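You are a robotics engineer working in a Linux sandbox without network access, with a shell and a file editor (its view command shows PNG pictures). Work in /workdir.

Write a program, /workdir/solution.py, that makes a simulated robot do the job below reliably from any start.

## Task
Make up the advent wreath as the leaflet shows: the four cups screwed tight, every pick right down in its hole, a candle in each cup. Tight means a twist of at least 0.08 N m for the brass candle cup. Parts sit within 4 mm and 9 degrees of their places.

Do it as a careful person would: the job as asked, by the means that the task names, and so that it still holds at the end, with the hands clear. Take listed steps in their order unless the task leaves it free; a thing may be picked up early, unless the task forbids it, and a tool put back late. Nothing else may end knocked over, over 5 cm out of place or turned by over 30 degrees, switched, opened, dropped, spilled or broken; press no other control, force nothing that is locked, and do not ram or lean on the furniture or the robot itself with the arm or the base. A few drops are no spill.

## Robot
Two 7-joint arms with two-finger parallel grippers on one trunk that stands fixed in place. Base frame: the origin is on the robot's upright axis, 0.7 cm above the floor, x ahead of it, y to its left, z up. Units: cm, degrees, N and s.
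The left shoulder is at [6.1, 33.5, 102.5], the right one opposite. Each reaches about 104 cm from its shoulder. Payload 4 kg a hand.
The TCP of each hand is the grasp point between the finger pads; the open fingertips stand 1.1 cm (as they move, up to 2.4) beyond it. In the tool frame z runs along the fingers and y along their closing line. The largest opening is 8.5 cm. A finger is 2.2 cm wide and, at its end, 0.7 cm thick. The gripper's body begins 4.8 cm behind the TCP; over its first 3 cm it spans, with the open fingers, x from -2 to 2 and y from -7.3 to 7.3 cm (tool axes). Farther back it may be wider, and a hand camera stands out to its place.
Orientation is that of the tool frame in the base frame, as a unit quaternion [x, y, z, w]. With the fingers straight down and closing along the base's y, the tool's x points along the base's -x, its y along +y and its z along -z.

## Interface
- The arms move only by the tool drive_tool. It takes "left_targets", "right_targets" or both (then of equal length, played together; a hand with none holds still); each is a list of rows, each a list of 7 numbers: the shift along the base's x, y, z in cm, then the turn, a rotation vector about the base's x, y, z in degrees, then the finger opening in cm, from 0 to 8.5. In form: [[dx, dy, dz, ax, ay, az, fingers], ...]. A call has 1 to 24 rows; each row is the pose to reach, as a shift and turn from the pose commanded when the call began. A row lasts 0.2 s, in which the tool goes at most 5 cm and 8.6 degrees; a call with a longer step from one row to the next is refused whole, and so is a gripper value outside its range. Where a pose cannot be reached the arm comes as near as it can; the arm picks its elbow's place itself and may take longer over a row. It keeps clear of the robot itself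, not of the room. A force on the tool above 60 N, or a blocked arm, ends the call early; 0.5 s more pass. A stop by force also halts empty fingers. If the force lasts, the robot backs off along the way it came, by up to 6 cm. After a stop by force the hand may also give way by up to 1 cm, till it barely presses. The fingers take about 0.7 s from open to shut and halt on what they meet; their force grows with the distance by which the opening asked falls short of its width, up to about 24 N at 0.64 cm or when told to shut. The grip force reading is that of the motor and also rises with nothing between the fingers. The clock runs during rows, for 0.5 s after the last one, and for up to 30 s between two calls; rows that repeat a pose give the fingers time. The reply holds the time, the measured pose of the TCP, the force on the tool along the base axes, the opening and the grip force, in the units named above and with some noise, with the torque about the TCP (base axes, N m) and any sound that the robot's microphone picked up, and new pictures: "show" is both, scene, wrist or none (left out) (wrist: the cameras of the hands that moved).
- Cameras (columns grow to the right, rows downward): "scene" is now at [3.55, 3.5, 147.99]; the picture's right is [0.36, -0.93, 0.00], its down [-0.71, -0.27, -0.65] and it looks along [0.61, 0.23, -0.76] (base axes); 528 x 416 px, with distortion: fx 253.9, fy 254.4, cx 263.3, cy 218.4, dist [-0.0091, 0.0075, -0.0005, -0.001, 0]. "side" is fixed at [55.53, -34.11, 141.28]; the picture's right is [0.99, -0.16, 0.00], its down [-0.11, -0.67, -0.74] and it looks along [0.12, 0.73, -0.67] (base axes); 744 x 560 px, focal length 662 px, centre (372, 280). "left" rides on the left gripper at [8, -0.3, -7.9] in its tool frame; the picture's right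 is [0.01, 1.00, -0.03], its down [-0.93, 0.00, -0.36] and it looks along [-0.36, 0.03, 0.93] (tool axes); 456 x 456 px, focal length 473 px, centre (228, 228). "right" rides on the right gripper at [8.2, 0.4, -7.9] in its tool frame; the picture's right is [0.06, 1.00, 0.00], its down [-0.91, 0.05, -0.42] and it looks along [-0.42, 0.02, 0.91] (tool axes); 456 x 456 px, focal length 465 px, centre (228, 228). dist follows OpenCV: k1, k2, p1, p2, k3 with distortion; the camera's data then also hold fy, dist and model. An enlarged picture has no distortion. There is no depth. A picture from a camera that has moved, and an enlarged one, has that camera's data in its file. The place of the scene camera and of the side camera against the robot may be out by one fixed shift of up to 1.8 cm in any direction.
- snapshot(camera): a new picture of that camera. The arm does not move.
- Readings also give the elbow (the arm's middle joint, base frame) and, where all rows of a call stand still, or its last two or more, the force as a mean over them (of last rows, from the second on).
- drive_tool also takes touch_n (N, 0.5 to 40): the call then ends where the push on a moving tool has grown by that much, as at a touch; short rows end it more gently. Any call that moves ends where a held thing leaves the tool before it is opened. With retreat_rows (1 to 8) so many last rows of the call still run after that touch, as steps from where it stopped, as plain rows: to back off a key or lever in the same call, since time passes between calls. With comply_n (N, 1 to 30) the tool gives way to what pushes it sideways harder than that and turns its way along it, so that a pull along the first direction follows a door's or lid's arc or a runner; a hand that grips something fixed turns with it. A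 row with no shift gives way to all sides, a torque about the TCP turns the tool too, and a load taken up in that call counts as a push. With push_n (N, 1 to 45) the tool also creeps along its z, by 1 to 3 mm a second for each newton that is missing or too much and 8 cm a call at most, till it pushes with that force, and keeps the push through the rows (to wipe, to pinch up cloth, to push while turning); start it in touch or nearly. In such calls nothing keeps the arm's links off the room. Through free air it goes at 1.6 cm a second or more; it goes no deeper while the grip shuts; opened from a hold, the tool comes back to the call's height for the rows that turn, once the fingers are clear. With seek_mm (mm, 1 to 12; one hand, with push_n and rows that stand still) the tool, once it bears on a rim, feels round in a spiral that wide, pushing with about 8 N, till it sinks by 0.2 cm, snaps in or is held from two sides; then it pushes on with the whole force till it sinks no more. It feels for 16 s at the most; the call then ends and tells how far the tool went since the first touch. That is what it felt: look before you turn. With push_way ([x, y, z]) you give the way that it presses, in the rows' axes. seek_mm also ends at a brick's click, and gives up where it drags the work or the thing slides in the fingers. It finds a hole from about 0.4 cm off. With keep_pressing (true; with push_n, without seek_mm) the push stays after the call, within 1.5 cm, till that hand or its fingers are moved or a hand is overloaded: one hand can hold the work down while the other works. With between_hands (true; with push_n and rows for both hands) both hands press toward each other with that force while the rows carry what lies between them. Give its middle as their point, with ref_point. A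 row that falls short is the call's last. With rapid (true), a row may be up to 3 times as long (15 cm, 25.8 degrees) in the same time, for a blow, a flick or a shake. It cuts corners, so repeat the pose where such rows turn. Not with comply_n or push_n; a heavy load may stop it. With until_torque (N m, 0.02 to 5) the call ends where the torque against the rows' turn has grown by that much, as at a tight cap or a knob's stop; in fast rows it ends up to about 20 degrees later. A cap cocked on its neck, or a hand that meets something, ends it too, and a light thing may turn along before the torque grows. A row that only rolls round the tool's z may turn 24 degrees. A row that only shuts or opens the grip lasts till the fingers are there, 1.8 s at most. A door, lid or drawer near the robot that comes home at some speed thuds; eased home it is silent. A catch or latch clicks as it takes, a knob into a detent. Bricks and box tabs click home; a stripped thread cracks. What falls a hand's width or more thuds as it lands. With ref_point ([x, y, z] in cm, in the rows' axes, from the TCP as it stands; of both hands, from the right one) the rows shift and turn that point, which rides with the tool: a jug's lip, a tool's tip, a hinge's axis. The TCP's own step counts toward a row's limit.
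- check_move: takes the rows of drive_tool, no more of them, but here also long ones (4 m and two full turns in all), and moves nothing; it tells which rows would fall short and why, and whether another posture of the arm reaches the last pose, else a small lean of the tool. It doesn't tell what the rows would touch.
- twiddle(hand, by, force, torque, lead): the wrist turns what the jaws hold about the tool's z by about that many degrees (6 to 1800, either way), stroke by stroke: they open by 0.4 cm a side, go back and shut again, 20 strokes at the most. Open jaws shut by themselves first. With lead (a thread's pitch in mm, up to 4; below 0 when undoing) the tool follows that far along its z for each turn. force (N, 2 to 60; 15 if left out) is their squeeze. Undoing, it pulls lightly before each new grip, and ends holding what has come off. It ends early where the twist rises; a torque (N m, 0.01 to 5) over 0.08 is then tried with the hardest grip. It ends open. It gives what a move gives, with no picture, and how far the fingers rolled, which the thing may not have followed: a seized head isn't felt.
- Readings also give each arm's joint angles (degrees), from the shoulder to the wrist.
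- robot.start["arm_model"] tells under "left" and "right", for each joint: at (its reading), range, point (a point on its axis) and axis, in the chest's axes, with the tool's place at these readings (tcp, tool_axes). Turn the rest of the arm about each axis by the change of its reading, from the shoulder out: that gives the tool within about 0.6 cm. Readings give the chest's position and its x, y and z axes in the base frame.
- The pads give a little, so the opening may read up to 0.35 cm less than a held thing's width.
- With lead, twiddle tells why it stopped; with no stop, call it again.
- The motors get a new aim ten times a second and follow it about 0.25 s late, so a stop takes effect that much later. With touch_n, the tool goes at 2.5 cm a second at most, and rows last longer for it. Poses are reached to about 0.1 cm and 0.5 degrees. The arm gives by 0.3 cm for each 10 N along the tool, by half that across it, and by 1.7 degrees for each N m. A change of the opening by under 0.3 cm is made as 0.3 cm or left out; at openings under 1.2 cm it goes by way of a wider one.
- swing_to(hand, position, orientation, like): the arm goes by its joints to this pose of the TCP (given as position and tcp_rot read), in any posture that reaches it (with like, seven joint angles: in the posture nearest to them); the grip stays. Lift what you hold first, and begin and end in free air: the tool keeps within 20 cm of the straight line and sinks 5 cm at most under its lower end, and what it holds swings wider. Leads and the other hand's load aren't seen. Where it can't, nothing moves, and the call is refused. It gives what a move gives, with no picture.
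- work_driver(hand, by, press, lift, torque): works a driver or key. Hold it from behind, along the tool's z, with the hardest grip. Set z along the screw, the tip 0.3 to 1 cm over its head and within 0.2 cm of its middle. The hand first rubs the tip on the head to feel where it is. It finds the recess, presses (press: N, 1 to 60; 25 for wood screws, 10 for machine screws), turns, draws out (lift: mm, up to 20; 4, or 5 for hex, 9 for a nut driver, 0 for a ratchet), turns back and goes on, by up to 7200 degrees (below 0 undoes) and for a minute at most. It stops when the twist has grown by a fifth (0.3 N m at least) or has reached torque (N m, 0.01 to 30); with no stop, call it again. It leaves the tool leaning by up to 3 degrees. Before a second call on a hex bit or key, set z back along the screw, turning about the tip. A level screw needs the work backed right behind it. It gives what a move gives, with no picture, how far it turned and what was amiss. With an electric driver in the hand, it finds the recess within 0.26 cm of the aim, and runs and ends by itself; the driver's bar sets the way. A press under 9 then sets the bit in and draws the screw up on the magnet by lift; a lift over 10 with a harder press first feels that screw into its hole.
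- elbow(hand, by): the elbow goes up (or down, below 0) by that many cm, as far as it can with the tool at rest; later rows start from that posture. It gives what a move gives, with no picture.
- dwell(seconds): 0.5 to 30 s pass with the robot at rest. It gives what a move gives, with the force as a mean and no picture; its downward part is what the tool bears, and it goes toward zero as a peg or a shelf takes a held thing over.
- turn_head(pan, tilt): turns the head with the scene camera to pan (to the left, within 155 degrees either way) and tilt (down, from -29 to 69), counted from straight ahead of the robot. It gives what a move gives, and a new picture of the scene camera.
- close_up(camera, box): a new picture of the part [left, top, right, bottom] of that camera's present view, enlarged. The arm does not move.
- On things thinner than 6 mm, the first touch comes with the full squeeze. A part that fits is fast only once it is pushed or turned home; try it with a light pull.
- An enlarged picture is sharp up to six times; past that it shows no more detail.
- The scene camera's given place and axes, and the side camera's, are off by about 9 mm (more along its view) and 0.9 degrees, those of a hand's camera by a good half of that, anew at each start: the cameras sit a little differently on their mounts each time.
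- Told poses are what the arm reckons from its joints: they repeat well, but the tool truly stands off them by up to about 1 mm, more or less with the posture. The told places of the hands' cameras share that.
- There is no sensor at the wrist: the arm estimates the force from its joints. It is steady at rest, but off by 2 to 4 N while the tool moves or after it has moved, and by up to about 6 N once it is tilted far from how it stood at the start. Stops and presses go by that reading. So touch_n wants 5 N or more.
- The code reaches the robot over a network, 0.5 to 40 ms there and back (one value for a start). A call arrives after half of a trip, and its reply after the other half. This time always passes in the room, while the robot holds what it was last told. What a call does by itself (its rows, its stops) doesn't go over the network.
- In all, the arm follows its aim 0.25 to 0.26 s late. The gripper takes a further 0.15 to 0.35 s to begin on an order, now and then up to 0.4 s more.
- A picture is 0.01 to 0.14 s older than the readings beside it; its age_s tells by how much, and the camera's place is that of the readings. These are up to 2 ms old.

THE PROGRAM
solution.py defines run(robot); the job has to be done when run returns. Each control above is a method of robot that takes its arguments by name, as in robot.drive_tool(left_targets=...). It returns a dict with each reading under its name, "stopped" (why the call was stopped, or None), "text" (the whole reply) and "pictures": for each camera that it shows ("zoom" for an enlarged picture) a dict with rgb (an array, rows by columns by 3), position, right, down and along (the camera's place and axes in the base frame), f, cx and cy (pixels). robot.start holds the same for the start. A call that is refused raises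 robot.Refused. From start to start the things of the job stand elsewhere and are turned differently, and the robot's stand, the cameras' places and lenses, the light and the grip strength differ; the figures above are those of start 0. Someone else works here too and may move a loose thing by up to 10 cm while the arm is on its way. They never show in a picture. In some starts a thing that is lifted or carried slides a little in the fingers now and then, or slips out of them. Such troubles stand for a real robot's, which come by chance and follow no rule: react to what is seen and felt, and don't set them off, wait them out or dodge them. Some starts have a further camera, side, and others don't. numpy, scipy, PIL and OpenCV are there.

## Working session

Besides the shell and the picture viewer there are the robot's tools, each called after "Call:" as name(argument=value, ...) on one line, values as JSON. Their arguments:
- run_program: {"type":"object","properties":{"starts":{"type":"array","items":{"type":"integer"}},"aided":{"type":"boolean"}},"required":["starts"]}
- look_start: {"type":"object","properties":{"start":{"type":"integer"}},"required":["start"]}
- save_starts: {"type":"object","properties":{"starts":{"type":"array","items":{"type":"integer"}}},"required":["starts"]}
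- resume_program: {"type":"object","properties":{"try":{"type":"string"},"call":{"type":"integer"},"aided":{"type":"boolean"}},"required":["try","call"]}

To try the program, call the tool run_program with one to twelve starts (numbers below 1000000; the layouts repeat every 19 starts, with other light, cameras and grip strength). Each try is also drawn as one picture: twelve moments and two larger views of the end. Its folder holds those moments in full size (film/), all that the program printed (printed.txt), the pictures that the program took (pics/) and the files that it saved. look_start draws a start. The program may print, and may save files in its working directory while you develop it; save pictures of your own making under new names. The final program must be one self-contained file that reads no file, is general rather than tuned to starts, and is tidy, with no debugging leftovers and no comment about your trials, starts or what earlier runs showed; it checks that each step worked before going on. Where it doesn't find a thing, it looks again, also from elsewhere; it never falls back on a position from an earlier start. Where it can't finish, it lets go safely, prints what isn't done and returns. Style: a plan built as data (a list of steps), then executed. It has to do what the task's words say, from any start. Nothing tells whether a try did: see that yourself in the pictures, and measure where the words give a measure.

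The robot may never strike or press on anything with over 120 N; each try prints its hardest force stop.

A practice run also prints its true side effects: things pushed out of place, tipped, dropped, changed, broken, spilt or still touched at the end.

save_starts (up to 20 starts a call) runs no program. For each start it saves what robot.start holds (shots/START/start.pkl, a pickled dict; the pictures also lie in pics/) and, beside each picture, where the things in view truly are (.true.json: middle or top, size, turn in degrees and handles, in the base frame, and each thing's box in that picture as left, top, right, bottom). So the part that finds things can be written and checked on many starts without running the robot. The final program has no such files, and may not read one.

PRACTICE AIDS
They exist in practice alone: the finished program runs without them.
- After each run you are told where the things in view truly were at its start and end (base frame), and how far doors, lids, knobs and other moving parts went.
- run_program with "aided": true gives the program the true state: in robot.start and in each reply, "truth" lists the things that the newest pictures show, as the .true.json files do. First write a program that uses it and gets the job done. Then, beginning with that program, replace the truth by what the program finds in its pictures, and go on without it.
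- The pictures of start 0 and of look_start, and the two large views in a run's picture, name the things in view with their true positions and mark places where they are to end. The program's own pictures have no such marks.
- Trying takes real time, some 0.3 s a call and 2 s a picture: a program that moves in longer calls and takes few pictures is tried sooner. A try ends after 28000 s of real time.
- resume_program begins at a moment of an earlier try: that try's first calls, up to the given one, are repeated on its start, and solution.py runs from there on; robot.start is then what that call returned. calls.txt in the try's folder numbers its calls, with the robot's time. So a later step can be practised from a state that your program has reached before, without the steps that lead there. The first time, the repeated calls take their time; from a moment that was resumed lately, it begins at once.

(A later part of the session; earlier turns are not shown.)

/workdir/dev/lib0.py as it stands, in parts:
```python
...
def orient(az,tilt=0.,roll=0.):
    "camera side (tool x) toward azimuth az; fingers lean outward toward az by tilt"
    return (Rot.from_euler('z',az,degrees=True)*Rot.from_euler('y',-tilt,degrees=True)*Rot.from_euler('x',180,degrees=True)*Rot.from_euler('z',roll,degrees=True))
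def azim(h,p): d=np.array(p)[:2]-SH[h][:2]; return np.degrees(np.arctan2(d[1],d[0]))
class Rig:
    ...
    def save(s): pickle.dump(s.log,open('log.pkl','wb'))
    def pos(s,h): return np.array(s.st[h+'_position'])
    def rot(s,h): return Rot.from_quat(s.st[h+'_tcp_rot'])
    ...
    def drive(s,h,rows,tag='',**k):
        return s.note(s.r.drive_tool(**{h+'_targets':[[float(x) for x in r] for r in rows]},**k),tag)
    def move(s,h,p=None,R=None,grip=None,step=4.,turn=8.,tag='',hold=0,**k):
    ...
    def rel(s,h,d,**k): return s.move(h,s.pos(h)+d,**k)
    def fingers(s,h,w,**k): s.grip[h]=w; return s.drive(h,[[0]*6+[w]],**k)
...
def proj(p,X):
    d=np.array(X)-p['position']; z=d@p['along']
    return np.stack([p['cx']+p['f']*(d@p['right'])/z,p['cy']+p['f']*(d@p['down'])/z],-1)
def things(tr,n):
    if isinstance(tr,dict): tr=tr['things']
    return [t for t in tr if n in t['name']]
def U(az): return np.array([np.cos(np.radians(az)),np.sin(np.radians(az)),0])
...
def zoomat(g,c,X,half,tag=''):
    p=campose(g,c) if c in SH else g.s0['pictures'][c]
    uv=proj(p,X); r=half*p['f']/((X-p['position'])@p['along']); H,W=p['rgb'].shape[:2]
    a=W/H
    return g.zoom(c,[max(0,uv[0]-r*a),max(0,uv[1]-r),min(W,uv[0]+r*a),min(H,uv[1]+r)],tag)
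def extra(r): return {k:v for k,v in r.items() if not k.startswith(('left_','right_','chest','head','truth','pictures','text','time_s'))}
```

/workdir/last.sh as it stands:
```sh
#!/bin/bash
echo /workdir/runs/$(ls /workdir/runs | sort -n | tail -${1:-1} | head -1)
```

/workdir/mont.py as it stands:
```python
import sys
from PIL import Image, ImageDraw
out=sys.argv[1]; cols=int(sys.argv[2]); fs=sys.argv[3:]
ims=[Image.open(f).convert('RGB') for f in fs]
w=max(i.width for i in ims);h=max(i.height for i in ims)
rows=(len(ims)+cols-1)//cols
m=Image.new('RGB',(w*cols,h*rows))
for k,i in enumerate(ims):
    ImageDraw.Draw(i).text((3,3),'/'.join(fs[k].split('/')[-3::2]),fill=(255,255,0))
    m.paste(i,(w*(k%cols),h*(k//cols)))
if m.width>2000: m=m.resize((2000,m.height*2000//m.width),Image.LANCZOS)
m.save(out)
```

View /workdir/v/a.png

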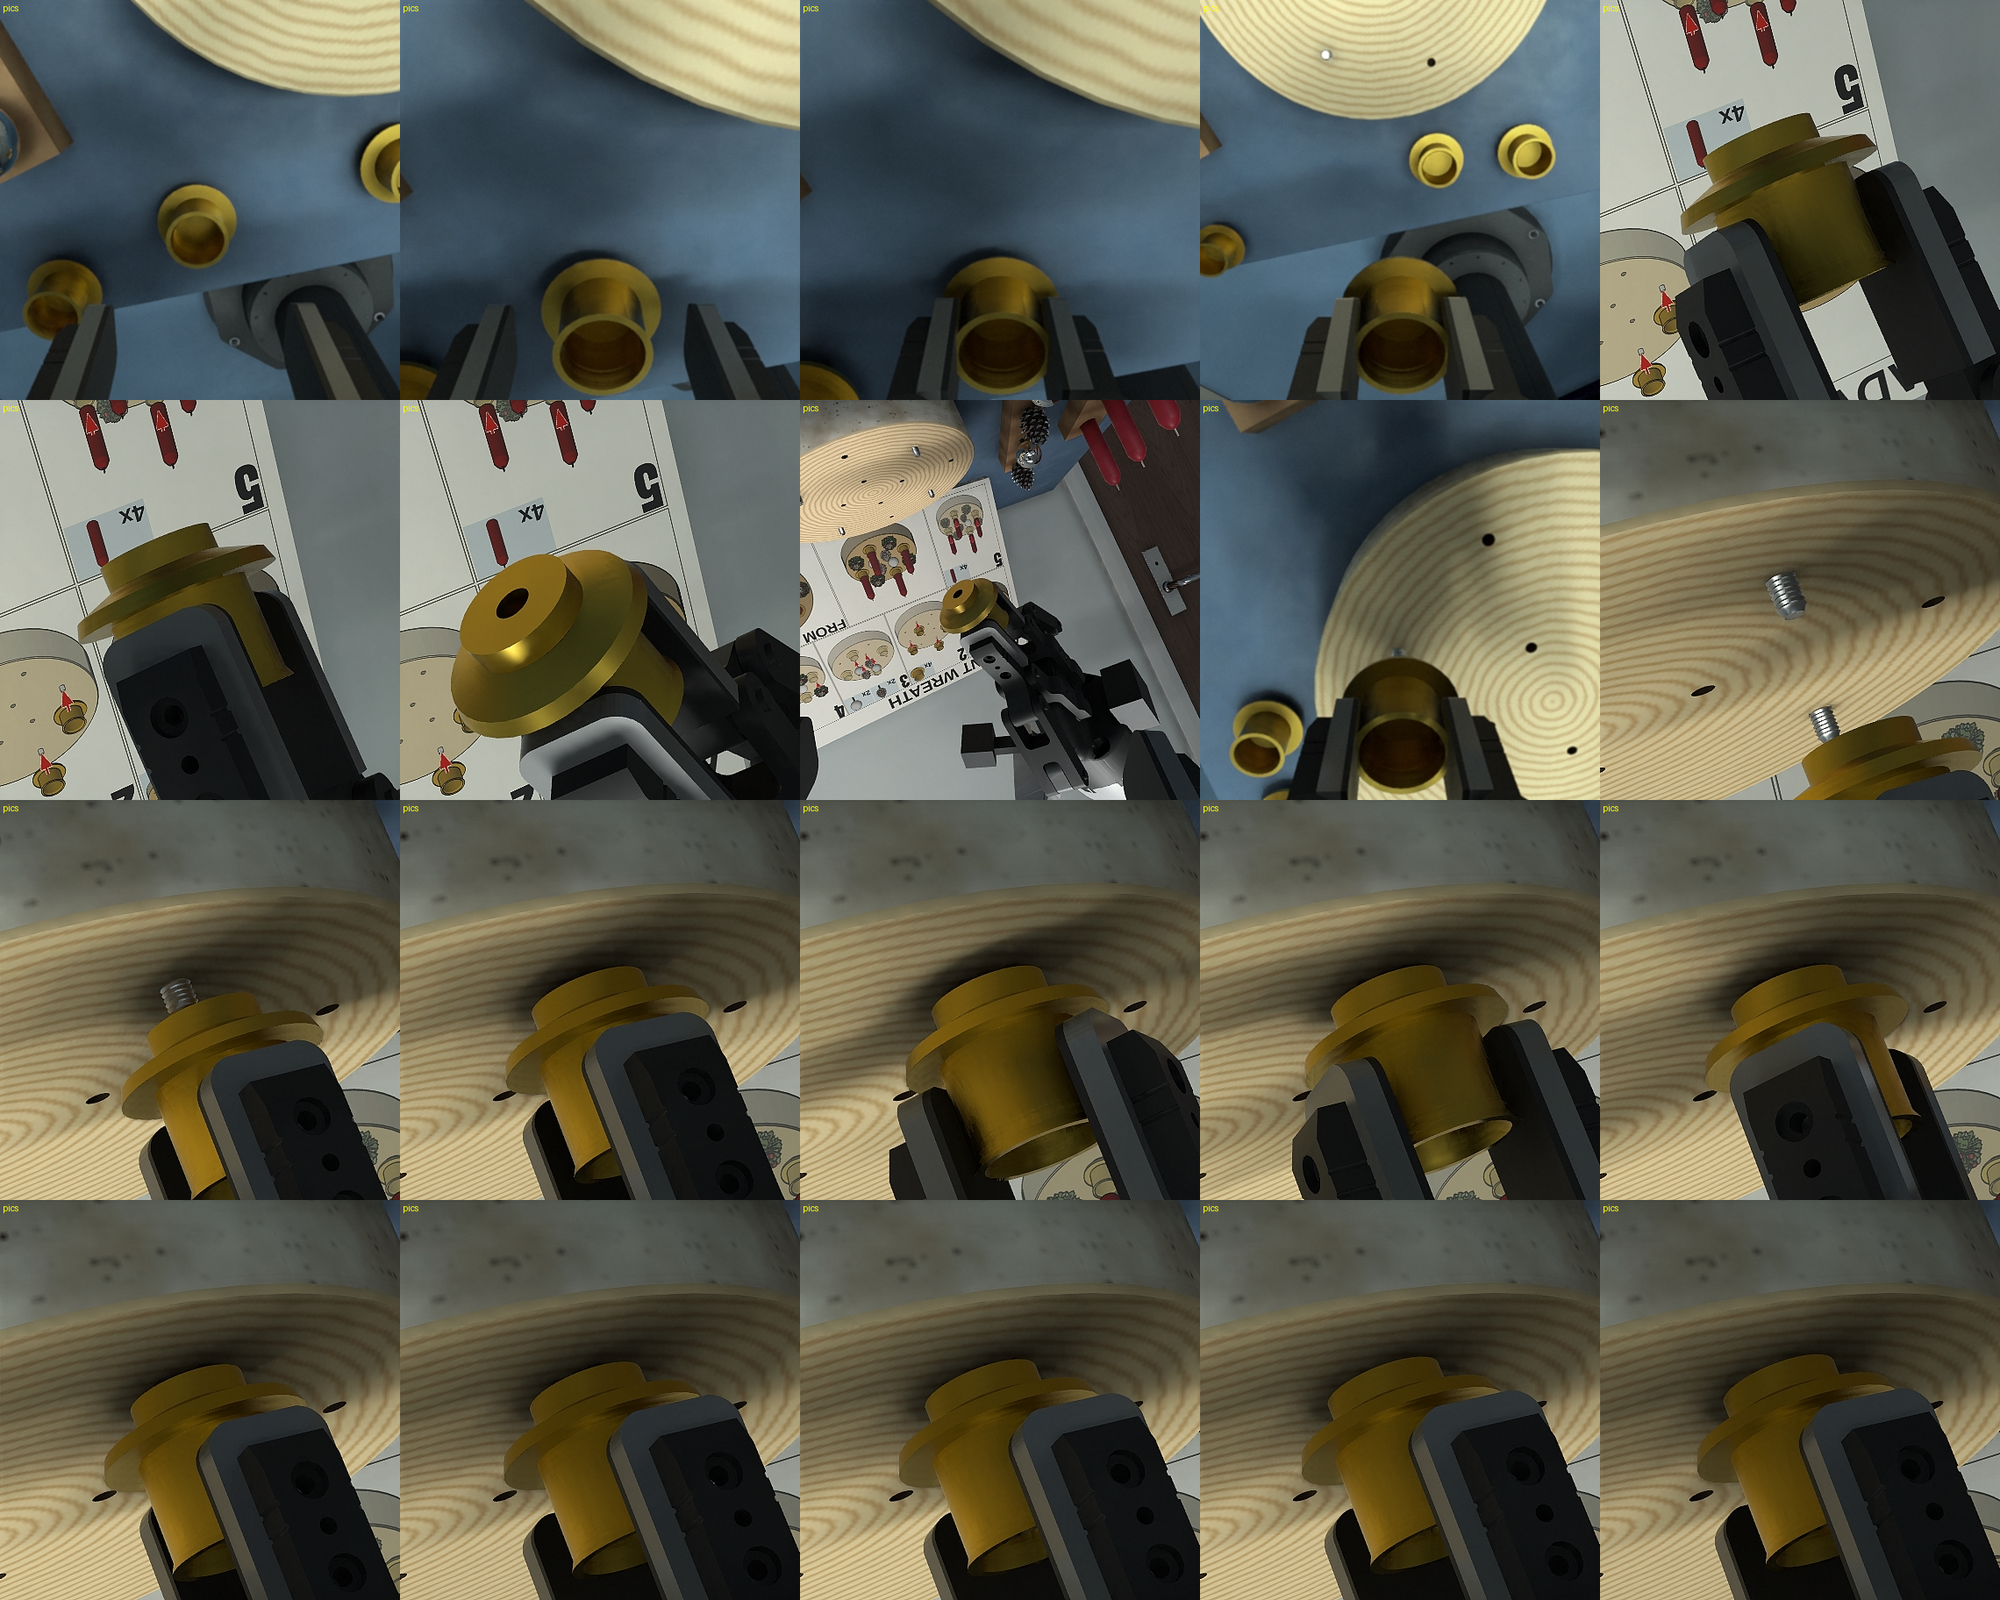

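```bash
cd /workdir/dev; cat >> lib0.py <<'E'
def tr(g,n,near=None):
    ts=things(g.truth,n)
    if not ts: return None
    t=ts[0] if near is None else min(ts,key=lambda t:np.linalg.norm(np.array(t['centre'])-near))
    return (t['centre'],t['yaw'],t['tilt'],t['foot_top_z'])
def b2(g,h,tag,r=None,*more):
    t=g.st; e={k:v for k,v in extra(r or {}).items() if 'allow' not in k and not k.startswith('stopped')}
    print(tag,t['time_s'],t[h+'_position'],'F',t[h+'_ft_force'],'T',t[h+'_wrist_torque'],'w',t[h+'_width'],(t.get('stopped') or '')[:90],e or '',*more)
def run(robot):
    g=Rig(robot); g.s0=dict(robot.start)
    if len(robot.start['pictures'])<3:
        r=robot.dwell(seconds=.5); robot.start=r; g=Rig(robot); g.s0=dict(r,pictures={c:robot.snapshot(camera=c)['pictures'][c] for c in ['left','right','side','scene']})
    try: main(g,robot)
    finally: g.save(); print('\n'*1500)
E
cat > e3.py <<'E'
def main(g,robot):
    h='left'
    r=g.fingers(h,0); b2(g,h,'grip',r)
    for i in range(6):
        r=g.drive(h,[[0,0,0,0,0,-1*k,0] for k in (1,2,2,2)],show='wrist'); b2(g,h,'turn',r,tr(g,'cup',g.pos(h))[:3],tr(g,'slice')[:2])
    for lim in [.1,.15,.2,.3]:
        g.fingers(h,3.5); g.fingers(h,0)
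        r=g.drive(h,[[0,0,0,0,0,-1*k,0] for k in range(1,9)],until_torque=lim,show='wrist'); b2(g,h,'until',r,tr(g,'cup',g.pos(h))[:3],tr(g,'slice')[:2])
    g.fingers(h,3.5); g.fingers(h,0)
    for i in range(6):
        r=g.drive(h,[[0]*7]*6+[[0,0,0,0,0,-1*k,0] for k in (1,2,3,4,5,5,5)],push_n=15,keep_pressing=True,show='wrist'); b2(g,h,'pturn',r,tr(g,'cup',g.pos(h))[:3],tr(g,'slice')[:2])
    g.fingers(h,3.5); g.rel(h,[0,0,.2]); g.fingers(h,0)
    for i in range(3):
        r=g.drive(h,[[-.1*k,0,0,0,0,0,0] for k in (1,2,2,2)],show='wrist'); b2(g,h,'pull',r,tr(g,'cup',g.pos(h))[:3],tr(g,'slice')[:2])
    for i in range(3):
        r=g.drive(h,[[.1*k,0,0,0,0,0,0] for k in (1,2,2,2)],show='wrist'); b2(g,h,'push',r,tr(g,'cup',g.pos(h))[:3],tr(g,'slice')[:2])
    for i in range(3):
        r=g.drive(h,[[0,0,.1*k,0,0,0,0] for k in (1,2,2,2)],show='wrist'); b2(g,h,'lift',r,tr(g,'cup',g.pos(h))[:3],tr(g,'slice'))
E
cat lib0.py e3.py > ../solution.py
```

```text
(no output)
```

Call:
resume_program(try="006_start0", call=43, aided=true)

```text
start 0: the program ran to its end; ended at 245 s after 44 calls; force stops 0; side effects: aw cup1 is still touched; picture: runs/007_start0/film.png
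truly, at the start (base frame, cm): large birch slice middle [66.1, 21.5, 75.9], turned -65.0 degrees; tall red candle middle [46.3, 43.0, 78.9], turned -130.0 degrees; tall red candle middle [52.4, 45.2, 78.9], turned 21.0 degrees; tall red candle middle [58.5, 47.5, 78.9], turned -51.0 degrees; tall red candle middle [64.6, 49.8, 78.9], turned -179.0 degrees; silver ball pick middle [54.2, 34.5, 76.4], turned -155.0 degrees; boxwood pick middle [56.9, 1.9, 76.4], turned -156.0 degrees; frosted cone pick middle [60.0, 37.4, 76.6], turned -109.0 degrees; boxwood pick middle [64.0, 2.9, 76.4], turned 159.0 degrees; silver ball pick middle [65.9, 40.2, 76.4], turned 174.0 degrees; boxwood pick middle [71.2, 3.9, 76.4], turned 157.0 degrees; frosted cone pick middle [71.7, 43.1, 76.6], turned -80.0 degrees; boxwood pick middle [78.4, 4.9, 76.4], turned 170.0 degrees; brass candle cup middle [45.8, 33.1, 74.7], turned -163.0 degrees; brass candle cup middle [49.6, 26.5, 74.7], turned 176.0 degrees; brass candle cup middle [52.5, 17.3, 74.7], turned -94.0 degrees
truly, at the end (base frame, cm): large birch slice middle [65.9, 21.5, 75.9], turned -64.0 degrees; tall red candle middle [46.3, 43.0, 78.9], turned -130.0 degrees; tall red candle middle [52.4, 45.2, 78.9], turned 21.0 degrees; tall red candle middle [58.5, 47.5, 78.9], turned -51.0 degrees; tall red candle middle [64.6, 49.8, 78.9], turned -179.0 degrees; silver ball pick middle [54.2, 34.5, 76.4], turned -155.0 degrees; boxwood pick middle [56.9, 1.9, 76.4], turned -156.0 degrees; frosted cone pick middle [60.0, 37.4, 76.6], turned -109.0 degrees; boxwood pick middle [64.0, 2.9, 76.4], turned 159.0 degrees; silver ball pick middle [65.9, 40.2, 76.4], turned 174.0 degrees; boxwood pick middle [71.2, 3.9, 76.4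], turned 157.0 degrees; frosted cone pick middle [71.7, 43.1, 76.6], turned -80.0 degrees; boxwood pick middle [78.4, 4.9, 76.4], turned 170.0 degrees; brass candle cup middle [45.8, 33.1, 74.7], turned -163.0 degrees; brass candle cup middle [59.3, 23.9, 79.4], turned 45.0 degrees; brass candle cup middle [52.5, 17.3, 74.7], turned -94.0 degrees
 [8.8, -1.0, 7.8] T [0.21, 0.03, -0.17] w 2.6   ([59.3, 23.9, 79.4], 45.0, 0) ([65.9, 21.5, 75.9], -64.0)
push 238.7 [59.36, 23.88, 81.36] F [5.6, -1.7, 8.7] T [0.2, 0.03, -0.14] w 2.6   ([59.3, 23.9, 79.4], 45.0, 0) ([65.9, 21.5, 75.9], -64.0)
push 240.0 [59.36, 23.88, 81.36] F [3.4, -0.9, 9.5] T [0.15, 0.04, -0.16] w 2.6   ([59.3, 23.9, 79.4], 45.0, 0) ([65.9, 21.5, 75.9], -64.0)
push 241.3 [59.38, 23.88, 81.36] F [-0.6, -0.4, 10.6] T [0.11, 0.11, -0.14] w 2.6   ([59.3, 23.9, 79.4], 45.0, 0) ([65.9, 21.5, 75.9], -64.0)
lift 242.7 [59.38, 23.88, 81.36] F [0.4, -0.5, 7.2] T [0.07, 0.07, -0.12] w 2.6   ([59.3, 23.9, 79.4], 45.0, 0) ([65.9, 21.5, 75.9], -64.0, 0, [73.3, 78.6])
lift 244.0 [59.38, 23.88, 81.36] F [1.5, -0.9, 3.8] T [0.06, 0.04, -0.12] w 2.6   ([59.3, 23.9, 79.4], 45.0, 0) ([65.9, 21.5, 75.9], -64.0, 0, [73.3, 78.6])
lift 245.3 [59.38, 23.88, 81.36] F [3.9, -0.7, 1.2] T [0.08, -0.02, -0.15] w 2.6   ([59.3, 23.9, 79.4], 45.0, 0) ([65.9, 21.5, 75.9], -64.0, 0, [73.3, 78.6])
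```

```bash
cd $(/workdir/last.sh); pwd; grep . printed.txt | cut -c1-300
```

```text
/workdir/runs/007_start0
grip 185.1 [59.29, 23.83, 81.79] F [3.0, -1.7, 0.4] T [0.13, 0.34, -0.08] w 2.48  
turn 186.4 [59.29, 23.84, 81.79] F [2.0, -1.5, -0.3] T [0.19, 0.24, 0.32] w 2.52   ([59.3, 23.9, 79.4], 45.0, 0) ([65.9, 21.5, 75.9], -64.0)
turn 187.7 [59.29, 23.82, 81.79] F [1.4, -2.1, 1.1] T [0.16, 0.14, 0.19] w 2.52   ([59.3, 23.9, 79.4], 45.0, 0) ([65.9, 21.5, 75.9], -64.0)
turn 189.0 [59.29, 23.84, 81.79] F [2.2, -1.5, 0.0] T [0.19, 0.24, 0.17] w 2.56   ([59.3, 23.9, 79.4], 45.0, 0) ([65.9, 21.5, 75.9], -64.0)
turn 190.3 [59.29, 23.84, 81.79] F [1.2, -0.2, 0.1] T [-0.05, 0.04, 0.15] w 2.56   ([59.3, 23.9, 79.4], 45.0, 0) ([65.9, 21.5, 75.9], -64.0)
turn 191.7 [59.29, 23.83, 81.79] F [1.3, -1.2, -0.1] T [0.18, 0.03, 0.26] w 2.56   ([59.3, 23.9, 79.4], 45.0, 0) ([65.9, 21.5, 75.9], -64.0)
turn 193.0 [59.29, 23.84, 81.79] F [1.7, -0.9, 0.2] T [0.06, 0.18, 0.16] w 2.6   ([59.3, 23.9, 79.4], 45.0, 0) ([65.9, 21.5, 75.9], -64.0)
until 196.1 [59.29, 23.85, 81.79] F [1.7, -0.4, 0.6] T [-0.06, 0.2, -0.19] w 2.6 stopped in row 2 (left hand): the torque grew by the amount asked; the commanded pose is n  ([59.3, 23.9, 79.4], 45.0, 0) ([65.9, 21.5, 75.9], -64.0)
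until 199.2 [59.29, 23.85, 81.79] F [1.3, -0.4, 0.1] T [-0.03, 0.12, -0.19] w 2.6 stopped in row 3 (left hand): the torque grew by the amount asked; the commanded pose is n  ([59.3, 23.9, 79.4], 45.0, 0) ([65.9, 21.5, 75.9], -64.0)
until 202.6 [59.3, 23.86, 81.81] F [1.9, -0.9, 1.1] T [-0.01, 0.3, -0.15] w 2.6 stopped in row 3 (left hand): the torque grew by the amount asked; the commanded pose is n  ([59.3, 23.9, 79.4], 45.0, 0) ([65.9, 21.5, 75.9], -64.0)
until 207.9 [59.3, 23.86, 81.81] F [1.2, -0.6, 0.4] T [0.05, 0.14, -0.05] w 2.56   ([59.3, 23.9, 79.4], 45.0, 0) ([65.9, 21.5, 75.9], -64.0)
pturn 213.3 [59.29, 23.83, 81.36] F [-2.0, -1.5, 12.8] T [0.29, 0.42, 0.08] w 2.56   ([59.3, 23.9, 79.4], 45.0, 0) ([65.9, 21.5, 75.9], -64.0)
pturn 216.4 [59.25, 23.79, 81.35] F [-5.4, -0.8, 15.5] T [0.1, 0.05, 0.03] w 2.48   ([59.3, 23.9, 79.4], 45.0, 0) ([65.9, 21.5, 75.9], -64.0)
pturn 219.5 [59.27, 23.81, 81.36] F [-4.5, 0.5, 14.8] T [-0.02, 0.33, 0.22] w 2.48   ([59.3, 23.9, 79.4], 45.0, 0) ([65.9, 21.5, 75.9], -64.0)
pturn 222.6 [59.33, 23.87, 81.35] F [-2.8, 0.0, 14.6] T [0.12, 0.3, 0.18] w 2.56   ([59.3, 23.9, 79.4], 45.0, 0) ([65.9, 21.5, 75.9], -64.0)
pturn 225.7 [59.38, 23.9, 81.37] F [-0.7, -1.3, 14.0] T [0.34, 0.54, 0.13] w 2.56   ([59.3, 23.9, 79.4], 45.0, 0) ([65.9, 21.5, 75.9], -64.0)
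pturn 228.9 [59.3, 23.84, 81.34] F [-2.8, 0.6, 15.9] T [-0.02, 0.44, 0.1] w 2.6   ([59.3, 23.9, 79.4], 45.0, 0) ([65.9, 21.5, 75.9], -64.0)
pull 234.8 [59.38, 23.88, 81.37] F [2.1, -1.2, 9.8] T [0.15, 0.17, -0.15] w 2.6   ([59.3, 23.9, 79.4], 45.0, 0) ([65.9, 21.5, 75.9], -64.0)
pull 236.1 [59.37, 23.88, 81.37] F [5.5, -0.5, 9.0] T [0.16, 0.15, -0.18] w 2.6   ([59.3, 23.9, 79.4], 45.0, 0) ([65.9, 21.5, 75.9], -64.0)
pull 237.4 [59.35, 23.88, 81.37] F [8.8, -1.0, 7.8] T [0.21, 0.03, -0.17] w 2.6   ([59.3, 23.9, 79.4], 45.0, 0) ([65.9, 21.5, 75.9], -64.0)
push 238.7 [59.36, 23.88, 81.36] F [5.6, -1.7, 8.7] T [0.2, 0.03, -0.14] w 2.6   ([59.3, 23.9, 79.4], 45.0, 0) ([65.9, 21.5, 75.9], -64.0)
push 240.0 [59.36, 23.88, 81.36] F [3.4, -0.9, 9.5] T [0.15, 0.04, -0.16] w 2.6   ([59.3, 23.9, 79.4], 45.0, 0) ([65.9, 21.5, 75.9], -64.0)
push 241.3 [59.38, 23.88, 81.36] F [-0.6, -0.4, 10.6] T [0.11, 0.11, -0.14] w 2.6   ([59.3, 23.9, 79.4], 45.0, 0) ([65.9, 21.5, 75.9], -64.0)
lift 242.7 [59.38, 23.88, 81.36] F [0.4, -0.5, 7.2] T [0.07, 0.07, -0.12] w 2.6   ([59.3, 23.9, 79.4], 45.0, 0) ([65.9, 21.5, 75.9], -64.0, 0, [73.3, 78.6])
lift 244.0 [59.38, 23.88, 81.36] F [1.5, -0.9, 3.8] T [0.06, 0.04, -0.12] w 2.6   ([59.3, 23.9, 79.4], 45.0, 0) ([65.9, 21.5, 75.9], -64.0, 0, [73.3, 78.6])
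lift 245.3 [59.38, 23.88, 81.36] F [3.9, -0.7, 1.2] T [0.08, -0.02, -0.15] w 2.6   ([59.3, 23.9, 79.4], 45.0, 0) ([65.9, 21.5, 75.9], -64.0, 0, [73.3, 78.6])
```

```bash
cd /workdir/dev; cat > e4.py <<'E'
def main(g,robot):
    h='left'; C=np.array([65.92,21.5,77.9]); yaw=-64.3
    g.rel(h,[0,0,10],grip=4.5)
    X=np.array([52,20,92.])
    R=orient(40,65,-150); g.move('right',X-R.apply(np.array([8,0,-7.8])+34*np.array([-0.4,0,0.917])),R)
    tilt=20
    for name,top,depth,length,goal,az in [('ball',[54.2,34.5,78.9],1.5,5.1,C+2.9*U(yaw),yaw+90),('cone',[60,37.4,79.5],2.0,5.7,C+2.9*U(yaw+90),yaw),('boxwood',[64.0,2.9,78.9],1.5,5.1,C+7.85*U(yaw),yaw+90),('red candle',[52.4,45.2,84],3.0,10.2,np.array([59.3,23.9,80.9]),0)]:
        top=np.array(top); R=orient(azim(h,top),tilt); p=top-depth*Z-R.apply([0,0,1.2])
        g.move(h,p+8*Z,R,grip=5.5,show='wrist'); g.move(h,p,hold=1); r=g.fingers(h,0,show='wrist'); b2(g,h,name,r,tr(g,name,top))
        off=g.rot(h).inv().apply(top-length*Z-g.pos(h))
        for i in range(3): r=g.rel(h,[0,0,.3],hold=2); b2(g,h,' lift',r)
        g.rel(h,[0,0,14]); R=orient(-40,tilt)
        g.move(h,X-2*Z-R.apply(off),R,show='wrist'); print(tr(g,name,X),g.pos(h)+g.rot(h).apply(off))
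        zoomat(g,'right',X,4.5)
        R=orient(az,tilt); p=goal-R.apply(off)
        g.move(h,p+5*Z,R); g.move(h,p+.6*Z,hold=2); r=g.move(h,p+.5*Z,hold=2,show='wrist'); b2(g,h,' hover',r,tr(g,name,goal+3*Z),goal)
        r=g.move(h,p-2.3*Z,step=.15,touch_n=6,show='wrist'); b2(g,h,' touch',r,tr(g,name,goal+3*Z))
        r=g.drive(h,[[0]*7]*3,push_n=10,seek_mm=4,push_way=[0,0,-1],show='wrist'); b2(g,h,' seek',r,tr(g,name,goal+3*Z),tr(g,'slice')[:2])
        for f in (18,28):
            r=g.drive(h,[[0]*7]*8,push_n=f,push_way=[0,0,-1],show='wrist'); b2(g,h,' push',r,tr(g,name,goal+3*Z))
        w=g.st[h+'_width']; r=g.fingers(h,w+1.0); r=g.rel(h,[0,0,10],show='wrist'); b2(g,h,' up',r,tr(g,name,goal+3*Z))
E
cat lib0.py e4.py > ../solution.py
```

```text
(no output)
```

Call:
resume_program(try="006_start0", call=43, aided=true)

```text
start 0: the program ran to its end; ended at 361 s after 79 calls; force stops 0; side effects: none; picture: runs/008_start0/film.png
truly, at the start (base frame, cm): large birch slice middle [66.1, 21.5, 75.9], turned -65.0 degrees; tall red candle middle [46.3, 43.0, 78.9], turned -130.0 degrees; tall red candle middle [52.4, 45.2, 78.9], turned 21.0 degrees; tall red candle middle [58.5, 47.5, 78.9], turned -51.0 degrees; tall red candle middle [64.6, 49.8, 78.9], turned -179.0 degrees; silver ball pick middle [54.2, 34.5, 76.4], turned -155.0 degrees; boxwood pick middle [56.9, 1.9, 76.4], turned -156.0 degrees; frosted cone pick middle [60.0, 37.4, 76.6], turned -109.0 degrees; boxwood pick middle [64.0, 2.9, 76.4], turned 159.0 degrees; silver ball pick middle [65.9, 40.2, 76.4], turned 174.0 degrees; boxwood pick middle [71.2, 3.9, 76.4], turned 157.0 degrees; frosted cone pick middle [71.7, 43.1, 76.6], turned -80.0 degrees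; boxwood pick middle [78.4, 4.9, 76.4], turned 170.0 degrees; brass candle cup middle [45.8, 33.1, 74.7], turned -163.0 degrees; brass candle cup middle [49.6, 26.5, 74.7], turned 176.0 degrees; brass candle cup middle [52.5, 17.3, 74.7], turned -94.0 degrees
truly, at the end (base frame, cm): large birch slice middle [65.6, 23.0, 75.9], turned -66.0 degrees; tall red candle middle [46.3, 43.0, 78.9], turned -130.0 degrees; tall red candle middle [56.4, 17.5, 78.7], turned -177.0 degrees; tall red candle middle [58.5, 47.5, 78.9], turned -51.0 degrees; tall red candle middle [64.6, 49.8, 78.9], turned -179.0 degrees; silver ball pick middle [66.7, 20.4, 78.6], turned -80.0 degrees; boxwood pick middle [56.8, 1.9, 76.4], turned -156.0 degrees; frosted cone pick middle [70.2, 22.3, 79.3], turned 179.0 degrees; boxwood pick middle [70.6, 15.4, 79.5], turned -171.0 degrees; silver ball pick middle [65.9, 40.2, 76.4], turned 174.0 degrees; boxwood pick middle [71.1, 3.9, 76.4], turned 157.0 degrees; frosted cone pick middle [71.7, 43.1, 76.6], turned -80.0 degrees; boxwood pick middle [78.3, 4.9, 76.4], turned 170.0 degrees; brass candle cup middle [45.8, 33.1, 74.7], turned -163.0 degrees; brass candle cup middle [59.0, 25.5, 79.4], turned 43.0 degrees; brass candle cup middle [52.5, 17.3, 74.7], turned -94.0 degrees
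100.1]) [51.94 19.87 89.87]
 hover 335.2 [58.84, 23.89, 89.69] F [1.8, -0.5, 0.9] T [-0.1, 0.23, -0.08] w 2.0   ([59.2, 23.9, 86.5], 6.0, 0, [81.4, 91.6]) [59.3 23.9 80.9]
 touch 337.1 [58.87, 23.88, 89.12] F [0.7, 0.5, 2.5] T [-0.15, 0.16, -0.16] w 2.0 stopped in row 7 (left hand): the force on the tool changed by as much as was asked; the c  ([59.3, 23.9, 86.0], 6.0, 0, [80.9, 91.1])
 seek 354.3 [58.98, 23.88, 89.08] F [0.5, -4.2, 9.6] T [-0.25, 0.39, -0.11] w 1.96  {'the left tool went since the first touch': [0.08, 0.01, -0.06]} ([59.3, 23.9, 86.0], 2.0, 2, [80.9, 91.1]) ([65.6, 23.0, 75.9], -66.0)
 push 356.4 [59.07, 23.87, 89.04] F [-0.2, -2.3, 17.6] T [-0.1, 0.35, -0.07] w 1.96   ([59.4, 23.9, 86.0], 1.0, 2, [80.9, 91.1])
 push 358.5 [59.43, 23.87, 87.97] F [0.8, -0.4, 21.0] T [-0.16, 0.11, -0.11] w 1.92   ([59.7, 23.9, 86.0], 0.0, 5, [80.8, 91.2])
 up 361.5 [58.84, 24.13, 96.49] F [1.3, -1.3, -0.1] T [0.05, 0.07, -0.08] w 2.92   ([56.4, 17.5, 78.7], -177.0, 101, [76.4, 80.9])
```

```bash
cd $(/workdir/last.sh); pwd; grep . printed.txt | cut -c1-330; ls pics/*.png | tr '\n' ' ' | sed 's/pics.//g'
```

```text
/workdir/runs/008_start0
ball 194.8 [53.72, 34.51, 78.5] F [0.7, -0.6, 1.3] T [0.07, 0.11, -0.14] w 2.92   ([54.2, 34.5, 76.5], -155.0, 0, [73.9, 79.0])
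 lift 195.9 [53.72, 34.53, 78.7] F [0.7, 0.4, 1.4] T [-0.17, 0.09, -0.24] w 2.92  
 lift 197.0 [53.74, 34.5, 78.98] F [2.9, 0.6, -0.3] T [-0.11, 0.35, -0.27] w 2.92  
 lift 198.1 [53.71, 34.53, 79.28] F [2.5, -0.3, -0.5] T [-0.04, 0.22, -0.28] w 2.92  
([52.0, 20.0, 92.7], 164.0, 1, [90.1, 95.3]) [51.95 19.95 90.03]
 hover 207.6 [66.69, 18.7, 83.05] F [1.2, -0.6, 1.9] T [-0.12, 0.19, -0.05] w 2.92   ([67.2, 19.0, 81.0], -130.0, 0, [78.5, 83.6]) [67.18 18.89 77.9 ]
 touch 211.9 [66.71, 18.67, 80.63] F [-0.9, 0.2, 7.0] T [-0.14, 0.09, -0.11] w 2.92   ([67.2, 18.9, 78.6], -130.0, 0, [76.0, 81.2])
 seek 226.0 [66.29, 20.04, 80.52] F [-0.3, 3.3, 7.6] T [0.23, -0.22, -0.17] w 2.92  {'the left tool went since the first touch': [-0.44, 1.37, -0.11]} ([66.8, 20.3, 78.6], -130.0, 2, [76.0, 81.2]) ([65.6, 23.0, 75.9], -66.0)
 push 228.1 [66.29, 20.03, 80.51] F [-4.5, 4.2, 18.3] T [0.28, -0.09, -0.15] w 2.92   ([66.8, 20.3, 78.6], -130.0, 2, [76.0, 81.2])
 push 230.2 [66.3, 20.03, 80.51] F [-9.1, 4.8, 29.1] T [0.38, 0.02, -0.1] w 2.92   ([66.8, 20.3, 78.6], -130.0, 2, [76.0, 81.2])
 up 233.4 [66.09, 19.57, 88.54] F [1.7, -0.4, 1.2] T [-0.17, 0.3, -0.09] w 3.96   ([66.8, 20.4, 78.6], -130.0, 0, [76.0, 81.2])
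cone 238.3 [59.57, 37.36, 78.57] F [1.7, -0.9, 1.0] T [-0.06, 0.2, -0.15] w 2.72   ([60.0, 37.4, 76.6], -109.0, 0, [73.8, 79.5])
 lift 239.4 [59.58, 37.36, 78.85] F [1.4, -1.3, 0.8] T [0.0, 0.05, -0.19] w 2.72  
 lift 240.5 [59.64, 37.39, 79.2] F [0.3, -1.8, 0.1] T [0.12, -0.09, -0.14] w 2.72  
 lift 241.6 [59.63, 37.41, 79.5] F [1.4, -0.9, -0.5] T [0.04, 0.09, -0.2] w 2.72  
([51.9, 20.0, 92.9], -153.0, 0, [90.1, 95.8]) [51.97 20.04 90.1 ]
 hover 250.9 [68.35, 23.24, 83.15] F [2.1, -2.2, 0.1] T [0.29, 0.15, -0.2] w 2.72   ([68.5, 22.8, 81.2], -177.0, 0, [78.4, 84.1]) [68.53 22.76 77.9 ]
 touch 252.8 [68.42, 23.23, 82.73] F [4.4, -0.1, 1.1] T [-0.13, 0.5, -0.24] w 2.72 stopped in row 7 (left hand): the force on the tool changed by as much as was asked; the c  ([68.6, 22.8, 80.8], -177.0, 0, [78.0, 83.7])
 seek 270.1 [68.49, 23.38, 82.59] F [-0.8, -2.3, 9.5] T [-0.47, 0.26, -0.18] w 2.72  {'the left tool went since the first touch': [0.04, 0.1, -0.06]} ([68.7, 22.9, 80.7], -174.0, 3, [77.8, 83.6]) ([65.6, 23.0, 75.9], -66.0)
 push 272.2 [68.62, 23.39, 82.34] F [-0.1, -3.9, 16.7] T [-0.18, 0.56, -0.27] w 2.76   ([68.8, 23.0, 80.7], -173.0, 4, [77.8, 83.7])
 push 274.4 [68.8, 23.47, 82.18] F [-2.0, -2.6, 27.3] T [-0.17, 0.76, -0.18] w 2.76   ([69.0, 23.0, 80.7], -173.0, 5, [77.7, 83.7])
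 up 277.4 [68.57, 23.81, 90.22] F [1.3, -0.9, -0.9] T [0.06, 0.05, -0.15] w 3.8   ([70.2, 22.3, 79.3], 179.0, 90, [77.3, 81.2])
boxwood 282.3 [63.61, 3.04, 78.55] F [0.6, 0.1, -1.0] T [-0.16, -0.04, -0.23] w 4.0   ([64.0, 2.8, 76.4], 158.0, 0, [73.8, 78.9])
 lift 283.4 [63.63, 3.05, 78.81] F [1.9, -1.0, -0.9] T [-0.11, 0.12, -0.19] w 4.0  
 lift 284.5 [63.62, 3.05, 79.12] F [3.0, -1.5, -0.6] T [0.02, 0.34, -0.23] w 4.0  
 lift 285.6 [63.62, 3.05, 79.4] F [3.4, -1.5, -0.3] T [0.09, 0.42, -0.31] w 4.0  
([52.0, 19.9, 92.6], 146.0, 0, [90.0, 95.2]) [51.97 20.03 90.  ]
 hover 293.5 [69.01, 14.23, 83.2] F [2.3, -0.9, 0.6] T [-0.02, 0.25, -0.07] w 4.0   ([69.4, 14.4, 81.0], -149.0, 0, [78.5, 83.6]) [69.32 14.43 77.9 ]
 touch 295.6 [69.06, 14.18, 82.61] F [0.5, -0.9, 0.0] T [-0.03, -0.08, -0.15] w 4.0 stopped in row 8 (left hand): the force on the tool changed by as much as was asked; the c  ([69.5, 14.4, 80.4], -149.0, 0, [77.9, 83.0])
 seek 312.7 [69.11, 14.19, 82.6] F [1.3, -2.3, 8.4] T [-0.17, 0.12, -0.15] w 3.96  {'the left tool went since the first touch': [-0.01, 0.03, -0.01]} ([69.5, 14.4, 80.4], -149.0, 1, [77.8, 83.0]) ([65.6, 23.0, 75.9], -66.0)
 push 314.8 [69.44, 14.36, 82.5] F [2.8, -0.2, 17.6] T [-0.02, 0.16, -0.08] w 3.93   ([69.8, 14.5, 80.4], -151.0, 7, [77.7, 83.2])
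 push 316.9 [70.19, 14.69, 81.13] F [11.8, 3.6, 19.3] T [0.07, -0.09, 0.02] w 3.87   ([70.7, 14.9, 80.0], -155.0, 32, [76.7, 83.4])
 up 319.6 [68.92, 14.51, 89.13] F [1.4, -0.6, -0.6] T [0.02, 0.14, -0.13] w 4.84   ([70.6, 15.4, 79.5], -171.0, 55, [75.9, 83.0])
red candle 324.5 [52.02, 45.12, 82.07] F [1.9, 0.8, 1.2] T [-0.26, 0.23, -0.23] w 2.0   ([52.4, 45.2, 78.9], 21.0, 0, [73.8, 84.0])
 lift 325.6 [52.04, 45.11, 82.38] F [1.5, 0.6, 0.9] T [-0.18, 0.11, -0.34] w 2.0  
 lift 326.8 [52.05, 45.12, 82.69] F [0.8, -0.2, 0.2] T [-0.08, -0.02, -0.33] w 2.0  
 lift 327.9 [52.05, 45.12, 82.96] F [0.8, 1.1, 0.2] T [-0.17, 0.06, -0.35] w 2.0  
([52.0, 19.9, 95.0], -33.0, 1, [89.9, 100.1]) [51.94 19.87 89.87]
 hover 335.2 [58.84, 23.89, 89.69] F [1.8, -0.5, 0.9] T [-0.1, 0.23, -0.08] w 2.0   ([59.2, 23.9, 86.5], 6.0, 0, [81.4, 91.6]) [59.3 23.9 80.9]
 touch 337.1 [58.87, 23.88, 89.12] F [0.7, 0.5, 2.5] T [-0.15, 0.16, -0.16] w 2.0 stopped in row 7 (left hand): the force on the tool changed by as much as was asked; the c  ([59.3, 23.9, 86.0], 6.0, 0, [80.9, 91.1])
 seek 354.3 [58.98, 23.88, 89.08] F [0.5, -4.2, 9.6] T [-0.25, 0.39, -0.11] w 1.96  {'the left tool went since the first touch': [0.08, 0.01, -0.06]} ([59.3, 23.9, 86.0], 2.0, 2, [80.9, 91.1]) ([65.6, 23.0, 75.9], -66.0)
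 push 356.4 [59.07, 23.87, 89.04] F [-0.2, -2.3, 17.6] T [-0.1, 0.35, -0.07] w 1.96   ([59.4, 23.9, 86.0], 1.0, 2, [80.9, 91.1])
 push 358.5 [59.43, 23.87, 87.97] F [0.8, -0.4, 21.0] T [-0.16, 0.11, -0.11] w 1.92   ([59.7, 23.9, 86.0], 0.0, 5, [80.8, 91.2])
 up 361.5 [58.84, 24.13, 96.49] F [1.3, -1.3, -0.1] T [0.05, 0.07, -0.08] w 2.92   ([56.4, 17.5, 78.7], -177.0, 101, [76.4, 80.9])
061_left.png 062_right.png 063_side.png 064_scene.png 067_left.png 069_left.png 075_left.png 076_zoom.png 080_left.png 081_left.png 082_left.png 084_left.png 085_left.png 087_left.png 088_left.png 090_left.png 096_left.png 097_zoom.png 100_left.png 102_left.png 103_left.png 105_left.png 106_left.png 108_left.png 109_left.png 111_left.png 117_left.png 118_zoom.png 121_left.png 122_left.png 123_left.png 125_left.png 126_left.png 128_left.png 129_left.png 131_left.png 137_left.png 138_zoom.png 141_left.png 142_left.png 143_left.png 145_left.png 146_left.png 148_left.png 
```

```bash
cd $(/workdir/last.sh)/pics; python3 /workdir/mont.py /workdir/v/a.png 4 076_zoom.png 097_zoom.png 118_zoom.png 138_zoom.png 080_left.png 100_left.png 121_left.png 141_left.png 087_left.png 108_left.png 128_left.png 148_left.png
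```

```text
(no output)
```

View /workdir/v/a.png

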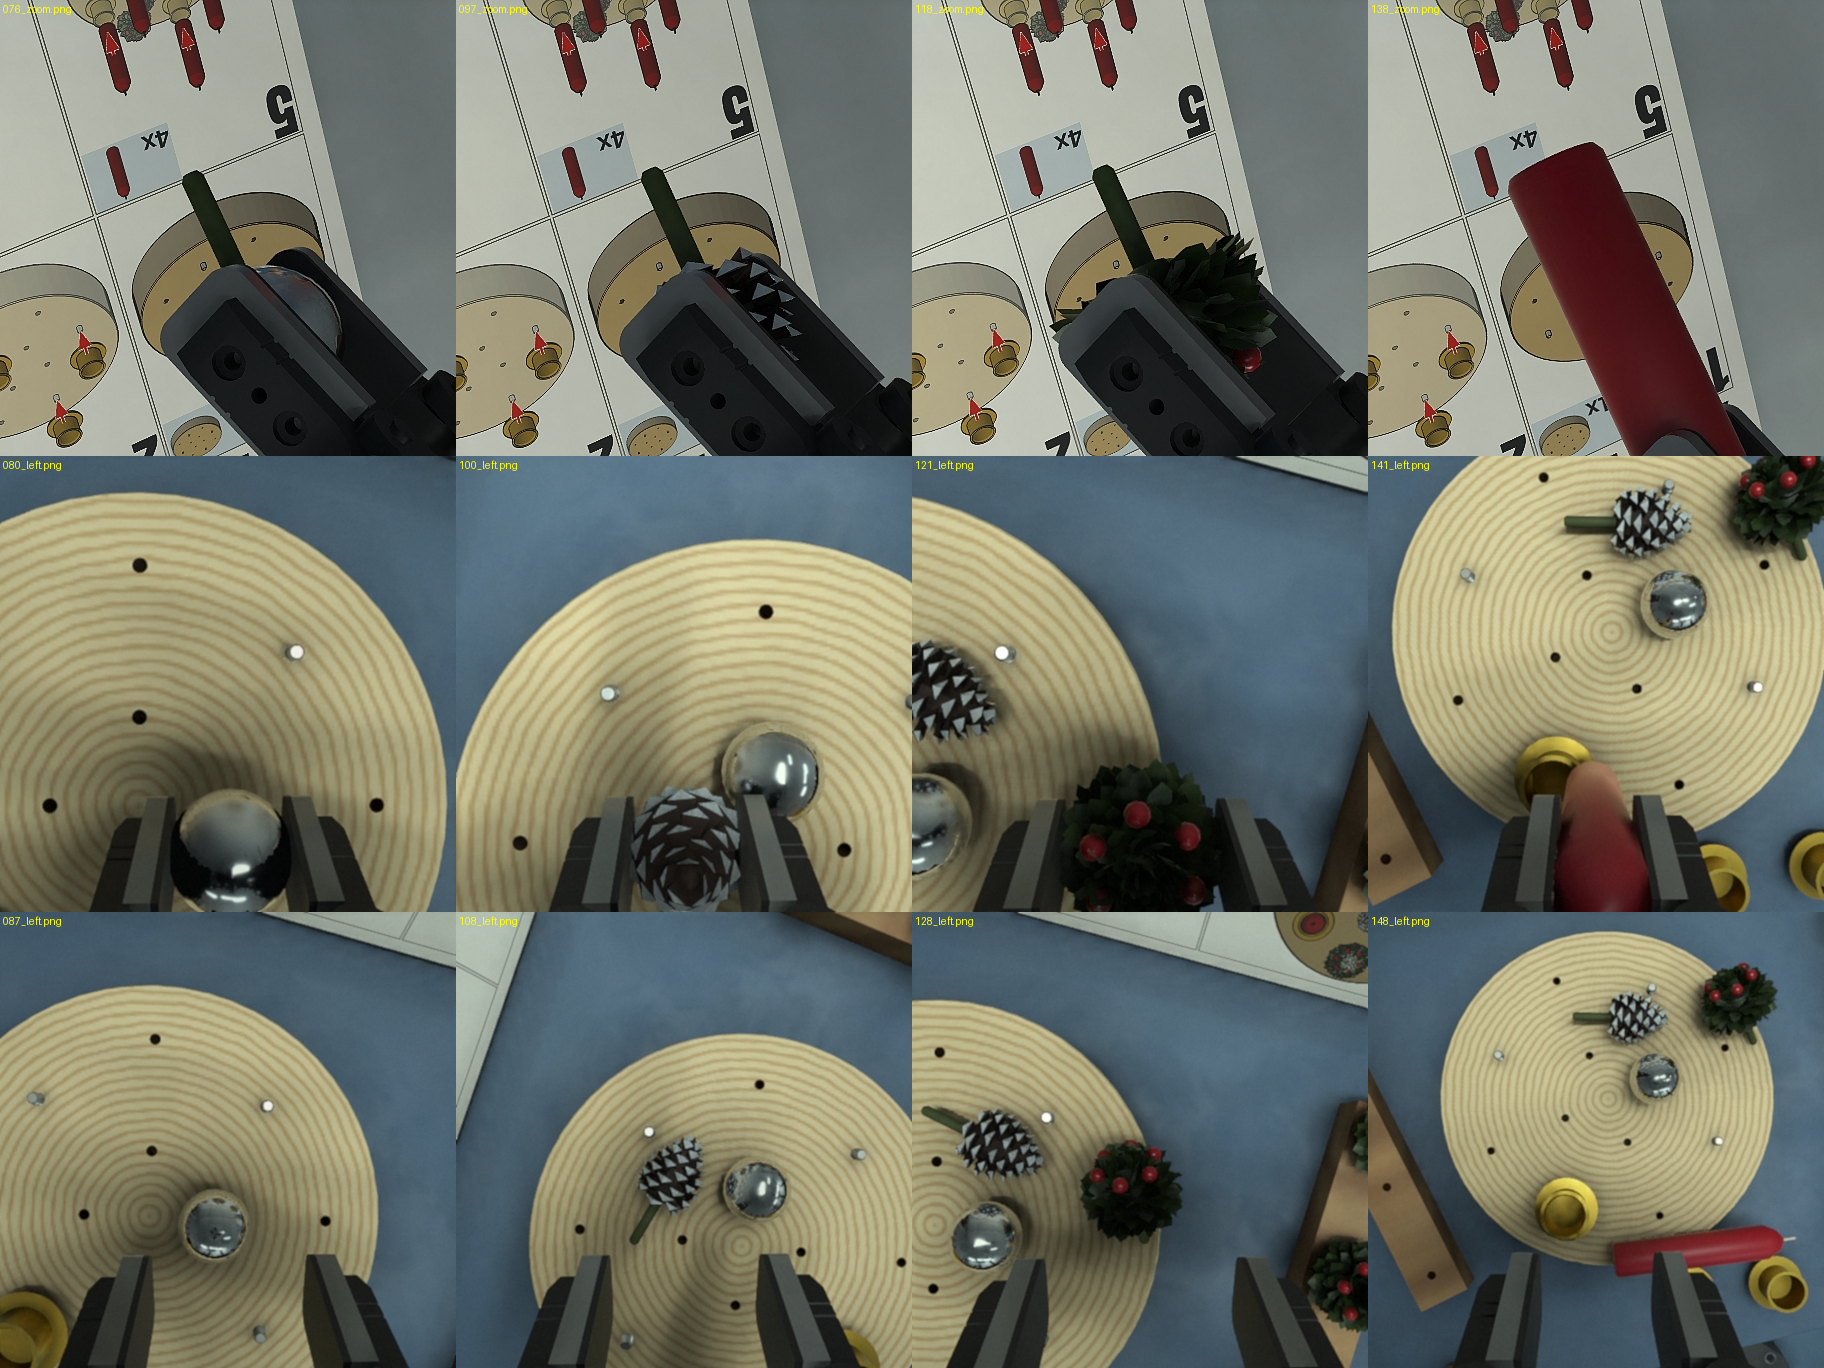

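```bash
cd /workdir/dev; cat > prof.py <<'E'
from lib0 import *
import cv2
def rect(p,X,s,lo,hi,hw=2.5,k=70):
    v=X-p['position']; u=np.cross(v,Z); u/=np.linalg.norm(u)
    a,b=np.meshgrid(np.arange(-hw*k,hw*k)/k,np.arange(hi*k,lo*k,-1)/k)
    uv=proj(p,X+s*(a[...,None]*u+b[...,None]*Z)).astype(np.float32)-.5
    im=cv2.remap(p['rgb'],uv[...,0],uv[...,1],cv2.INTER_CUBIC)
    im=(255*(im/255.)**.7).astype(np.uint8)
    for t in np.arange(np.ceil(lo),hi,.5):
        for x in np.arange(-2,2.1,.5): cv2.circle(im,(int((x+hw)*k),int((hi-t)*k)),2 if t%1==0 and x%1==0 else 1,(0,255,255),-1)
        if t%1==0: cv2.putText(im,str(int(t)),(2,int((hi-t)*k)+4),0,.45,(255,0,255),1)
    print('elev',np.degrees(np.arcsin(-v[2]/np.linalg.norm(v))))
    return im
L=[s for t,s in pickle.load(open('../runs/008_start0/log.pkl','rb')) if 'zoom' in s['pictures']]
K=[s for t,s in pickle.load(open('../runs/006_start0/log.pkl','rb')) if 'zoom' in s['pictures']]
ims=[rect(s['pictures']['zoom'],np.array([52.05,19.8,90.25]),.927,-.7,6) for s in L]
ims+=[rect(K[0]['pictures']['zoom'],np.array([52.3,20.0,90.4]),.927,-.7,6)]
import json
from PIL import Image
def ld(n):
    p={k:np.array(v) for k,v in json.load(open(f'../runs/002_start0/pics/{n}_zoom.json')).items()}; p['rgb']=np.array(Image.open(f'../runs/002_start0/pics/{n}_zoom.png').convert('RGB')); return p
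im2=[rect(K[3]['pictures']['zoom'],np.array([59.6,23.8,78.1]),.927,-.7,6),rect(ld('009'),np.array([60,37.4,73.8]),.927,-.2,6.5),rect(ld('010'),np.array([52.4,45.2,73.8]),.927,5.3,12),rect(ld('008'),np.array([52.5,17.3,73.3]),.927,-1.7,5),rect(K[-1]['pictures']['zoom'],np.array([59.4,23.8,78.1]),.927,-.7,6)]
Image.fromarray(np.vstack([np.hstack([i[:468] for i in ims]),np.hstack([i[:468] for i in im2])])).save('../v/a.png')
# leaflet corners
def ray(p,uv):
    d=p['along']+p['right']*(uv[0]-p['cx'])/p['f']+p['down']*(uv[1]-p['cy'])/p['f']; return d/np.linalg.norm(d)
sc=ld('001'); sd=pickle.load(open('../shots/0/start.pkl','rb'))['pictures']['side']
for a,b in [((42,25),(535,104)),((444,403),(577,485))]:
    A=sum(np.eye(3)-np.outer(d,d) for d in (ray(sc,a),ray(sd,b))); B=sum((np.eye(3)-np.outer(d,d))@p['position'] for d,p in ((ray(sc,a),sc),(ray(sd,b),sd)))
    print(np.linalg.solve(A,B))
for a in [(22,349),(444,403)]:
    d=ray(sc,a); print(sc['position']+d*(73.6-sc['position'][2])/d[2])
E
python3 prof.py
```

```text
elev 7.430773241535267
elev 7.430773241535267
elev 7.429859795387782
elev 7.4316857561822935
elev 8.030060779923863
elev 18.329456986351623
elev 43.28341792119147
elev 40.370412237496495
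elev 52.85373442798535
elev 18.5873863154718
[92.14 46.19 98.99]
[86.02  2.77 72.99]
[79.33 45.05 73.6 ]
[86.72  3.57 73.6 ]
```

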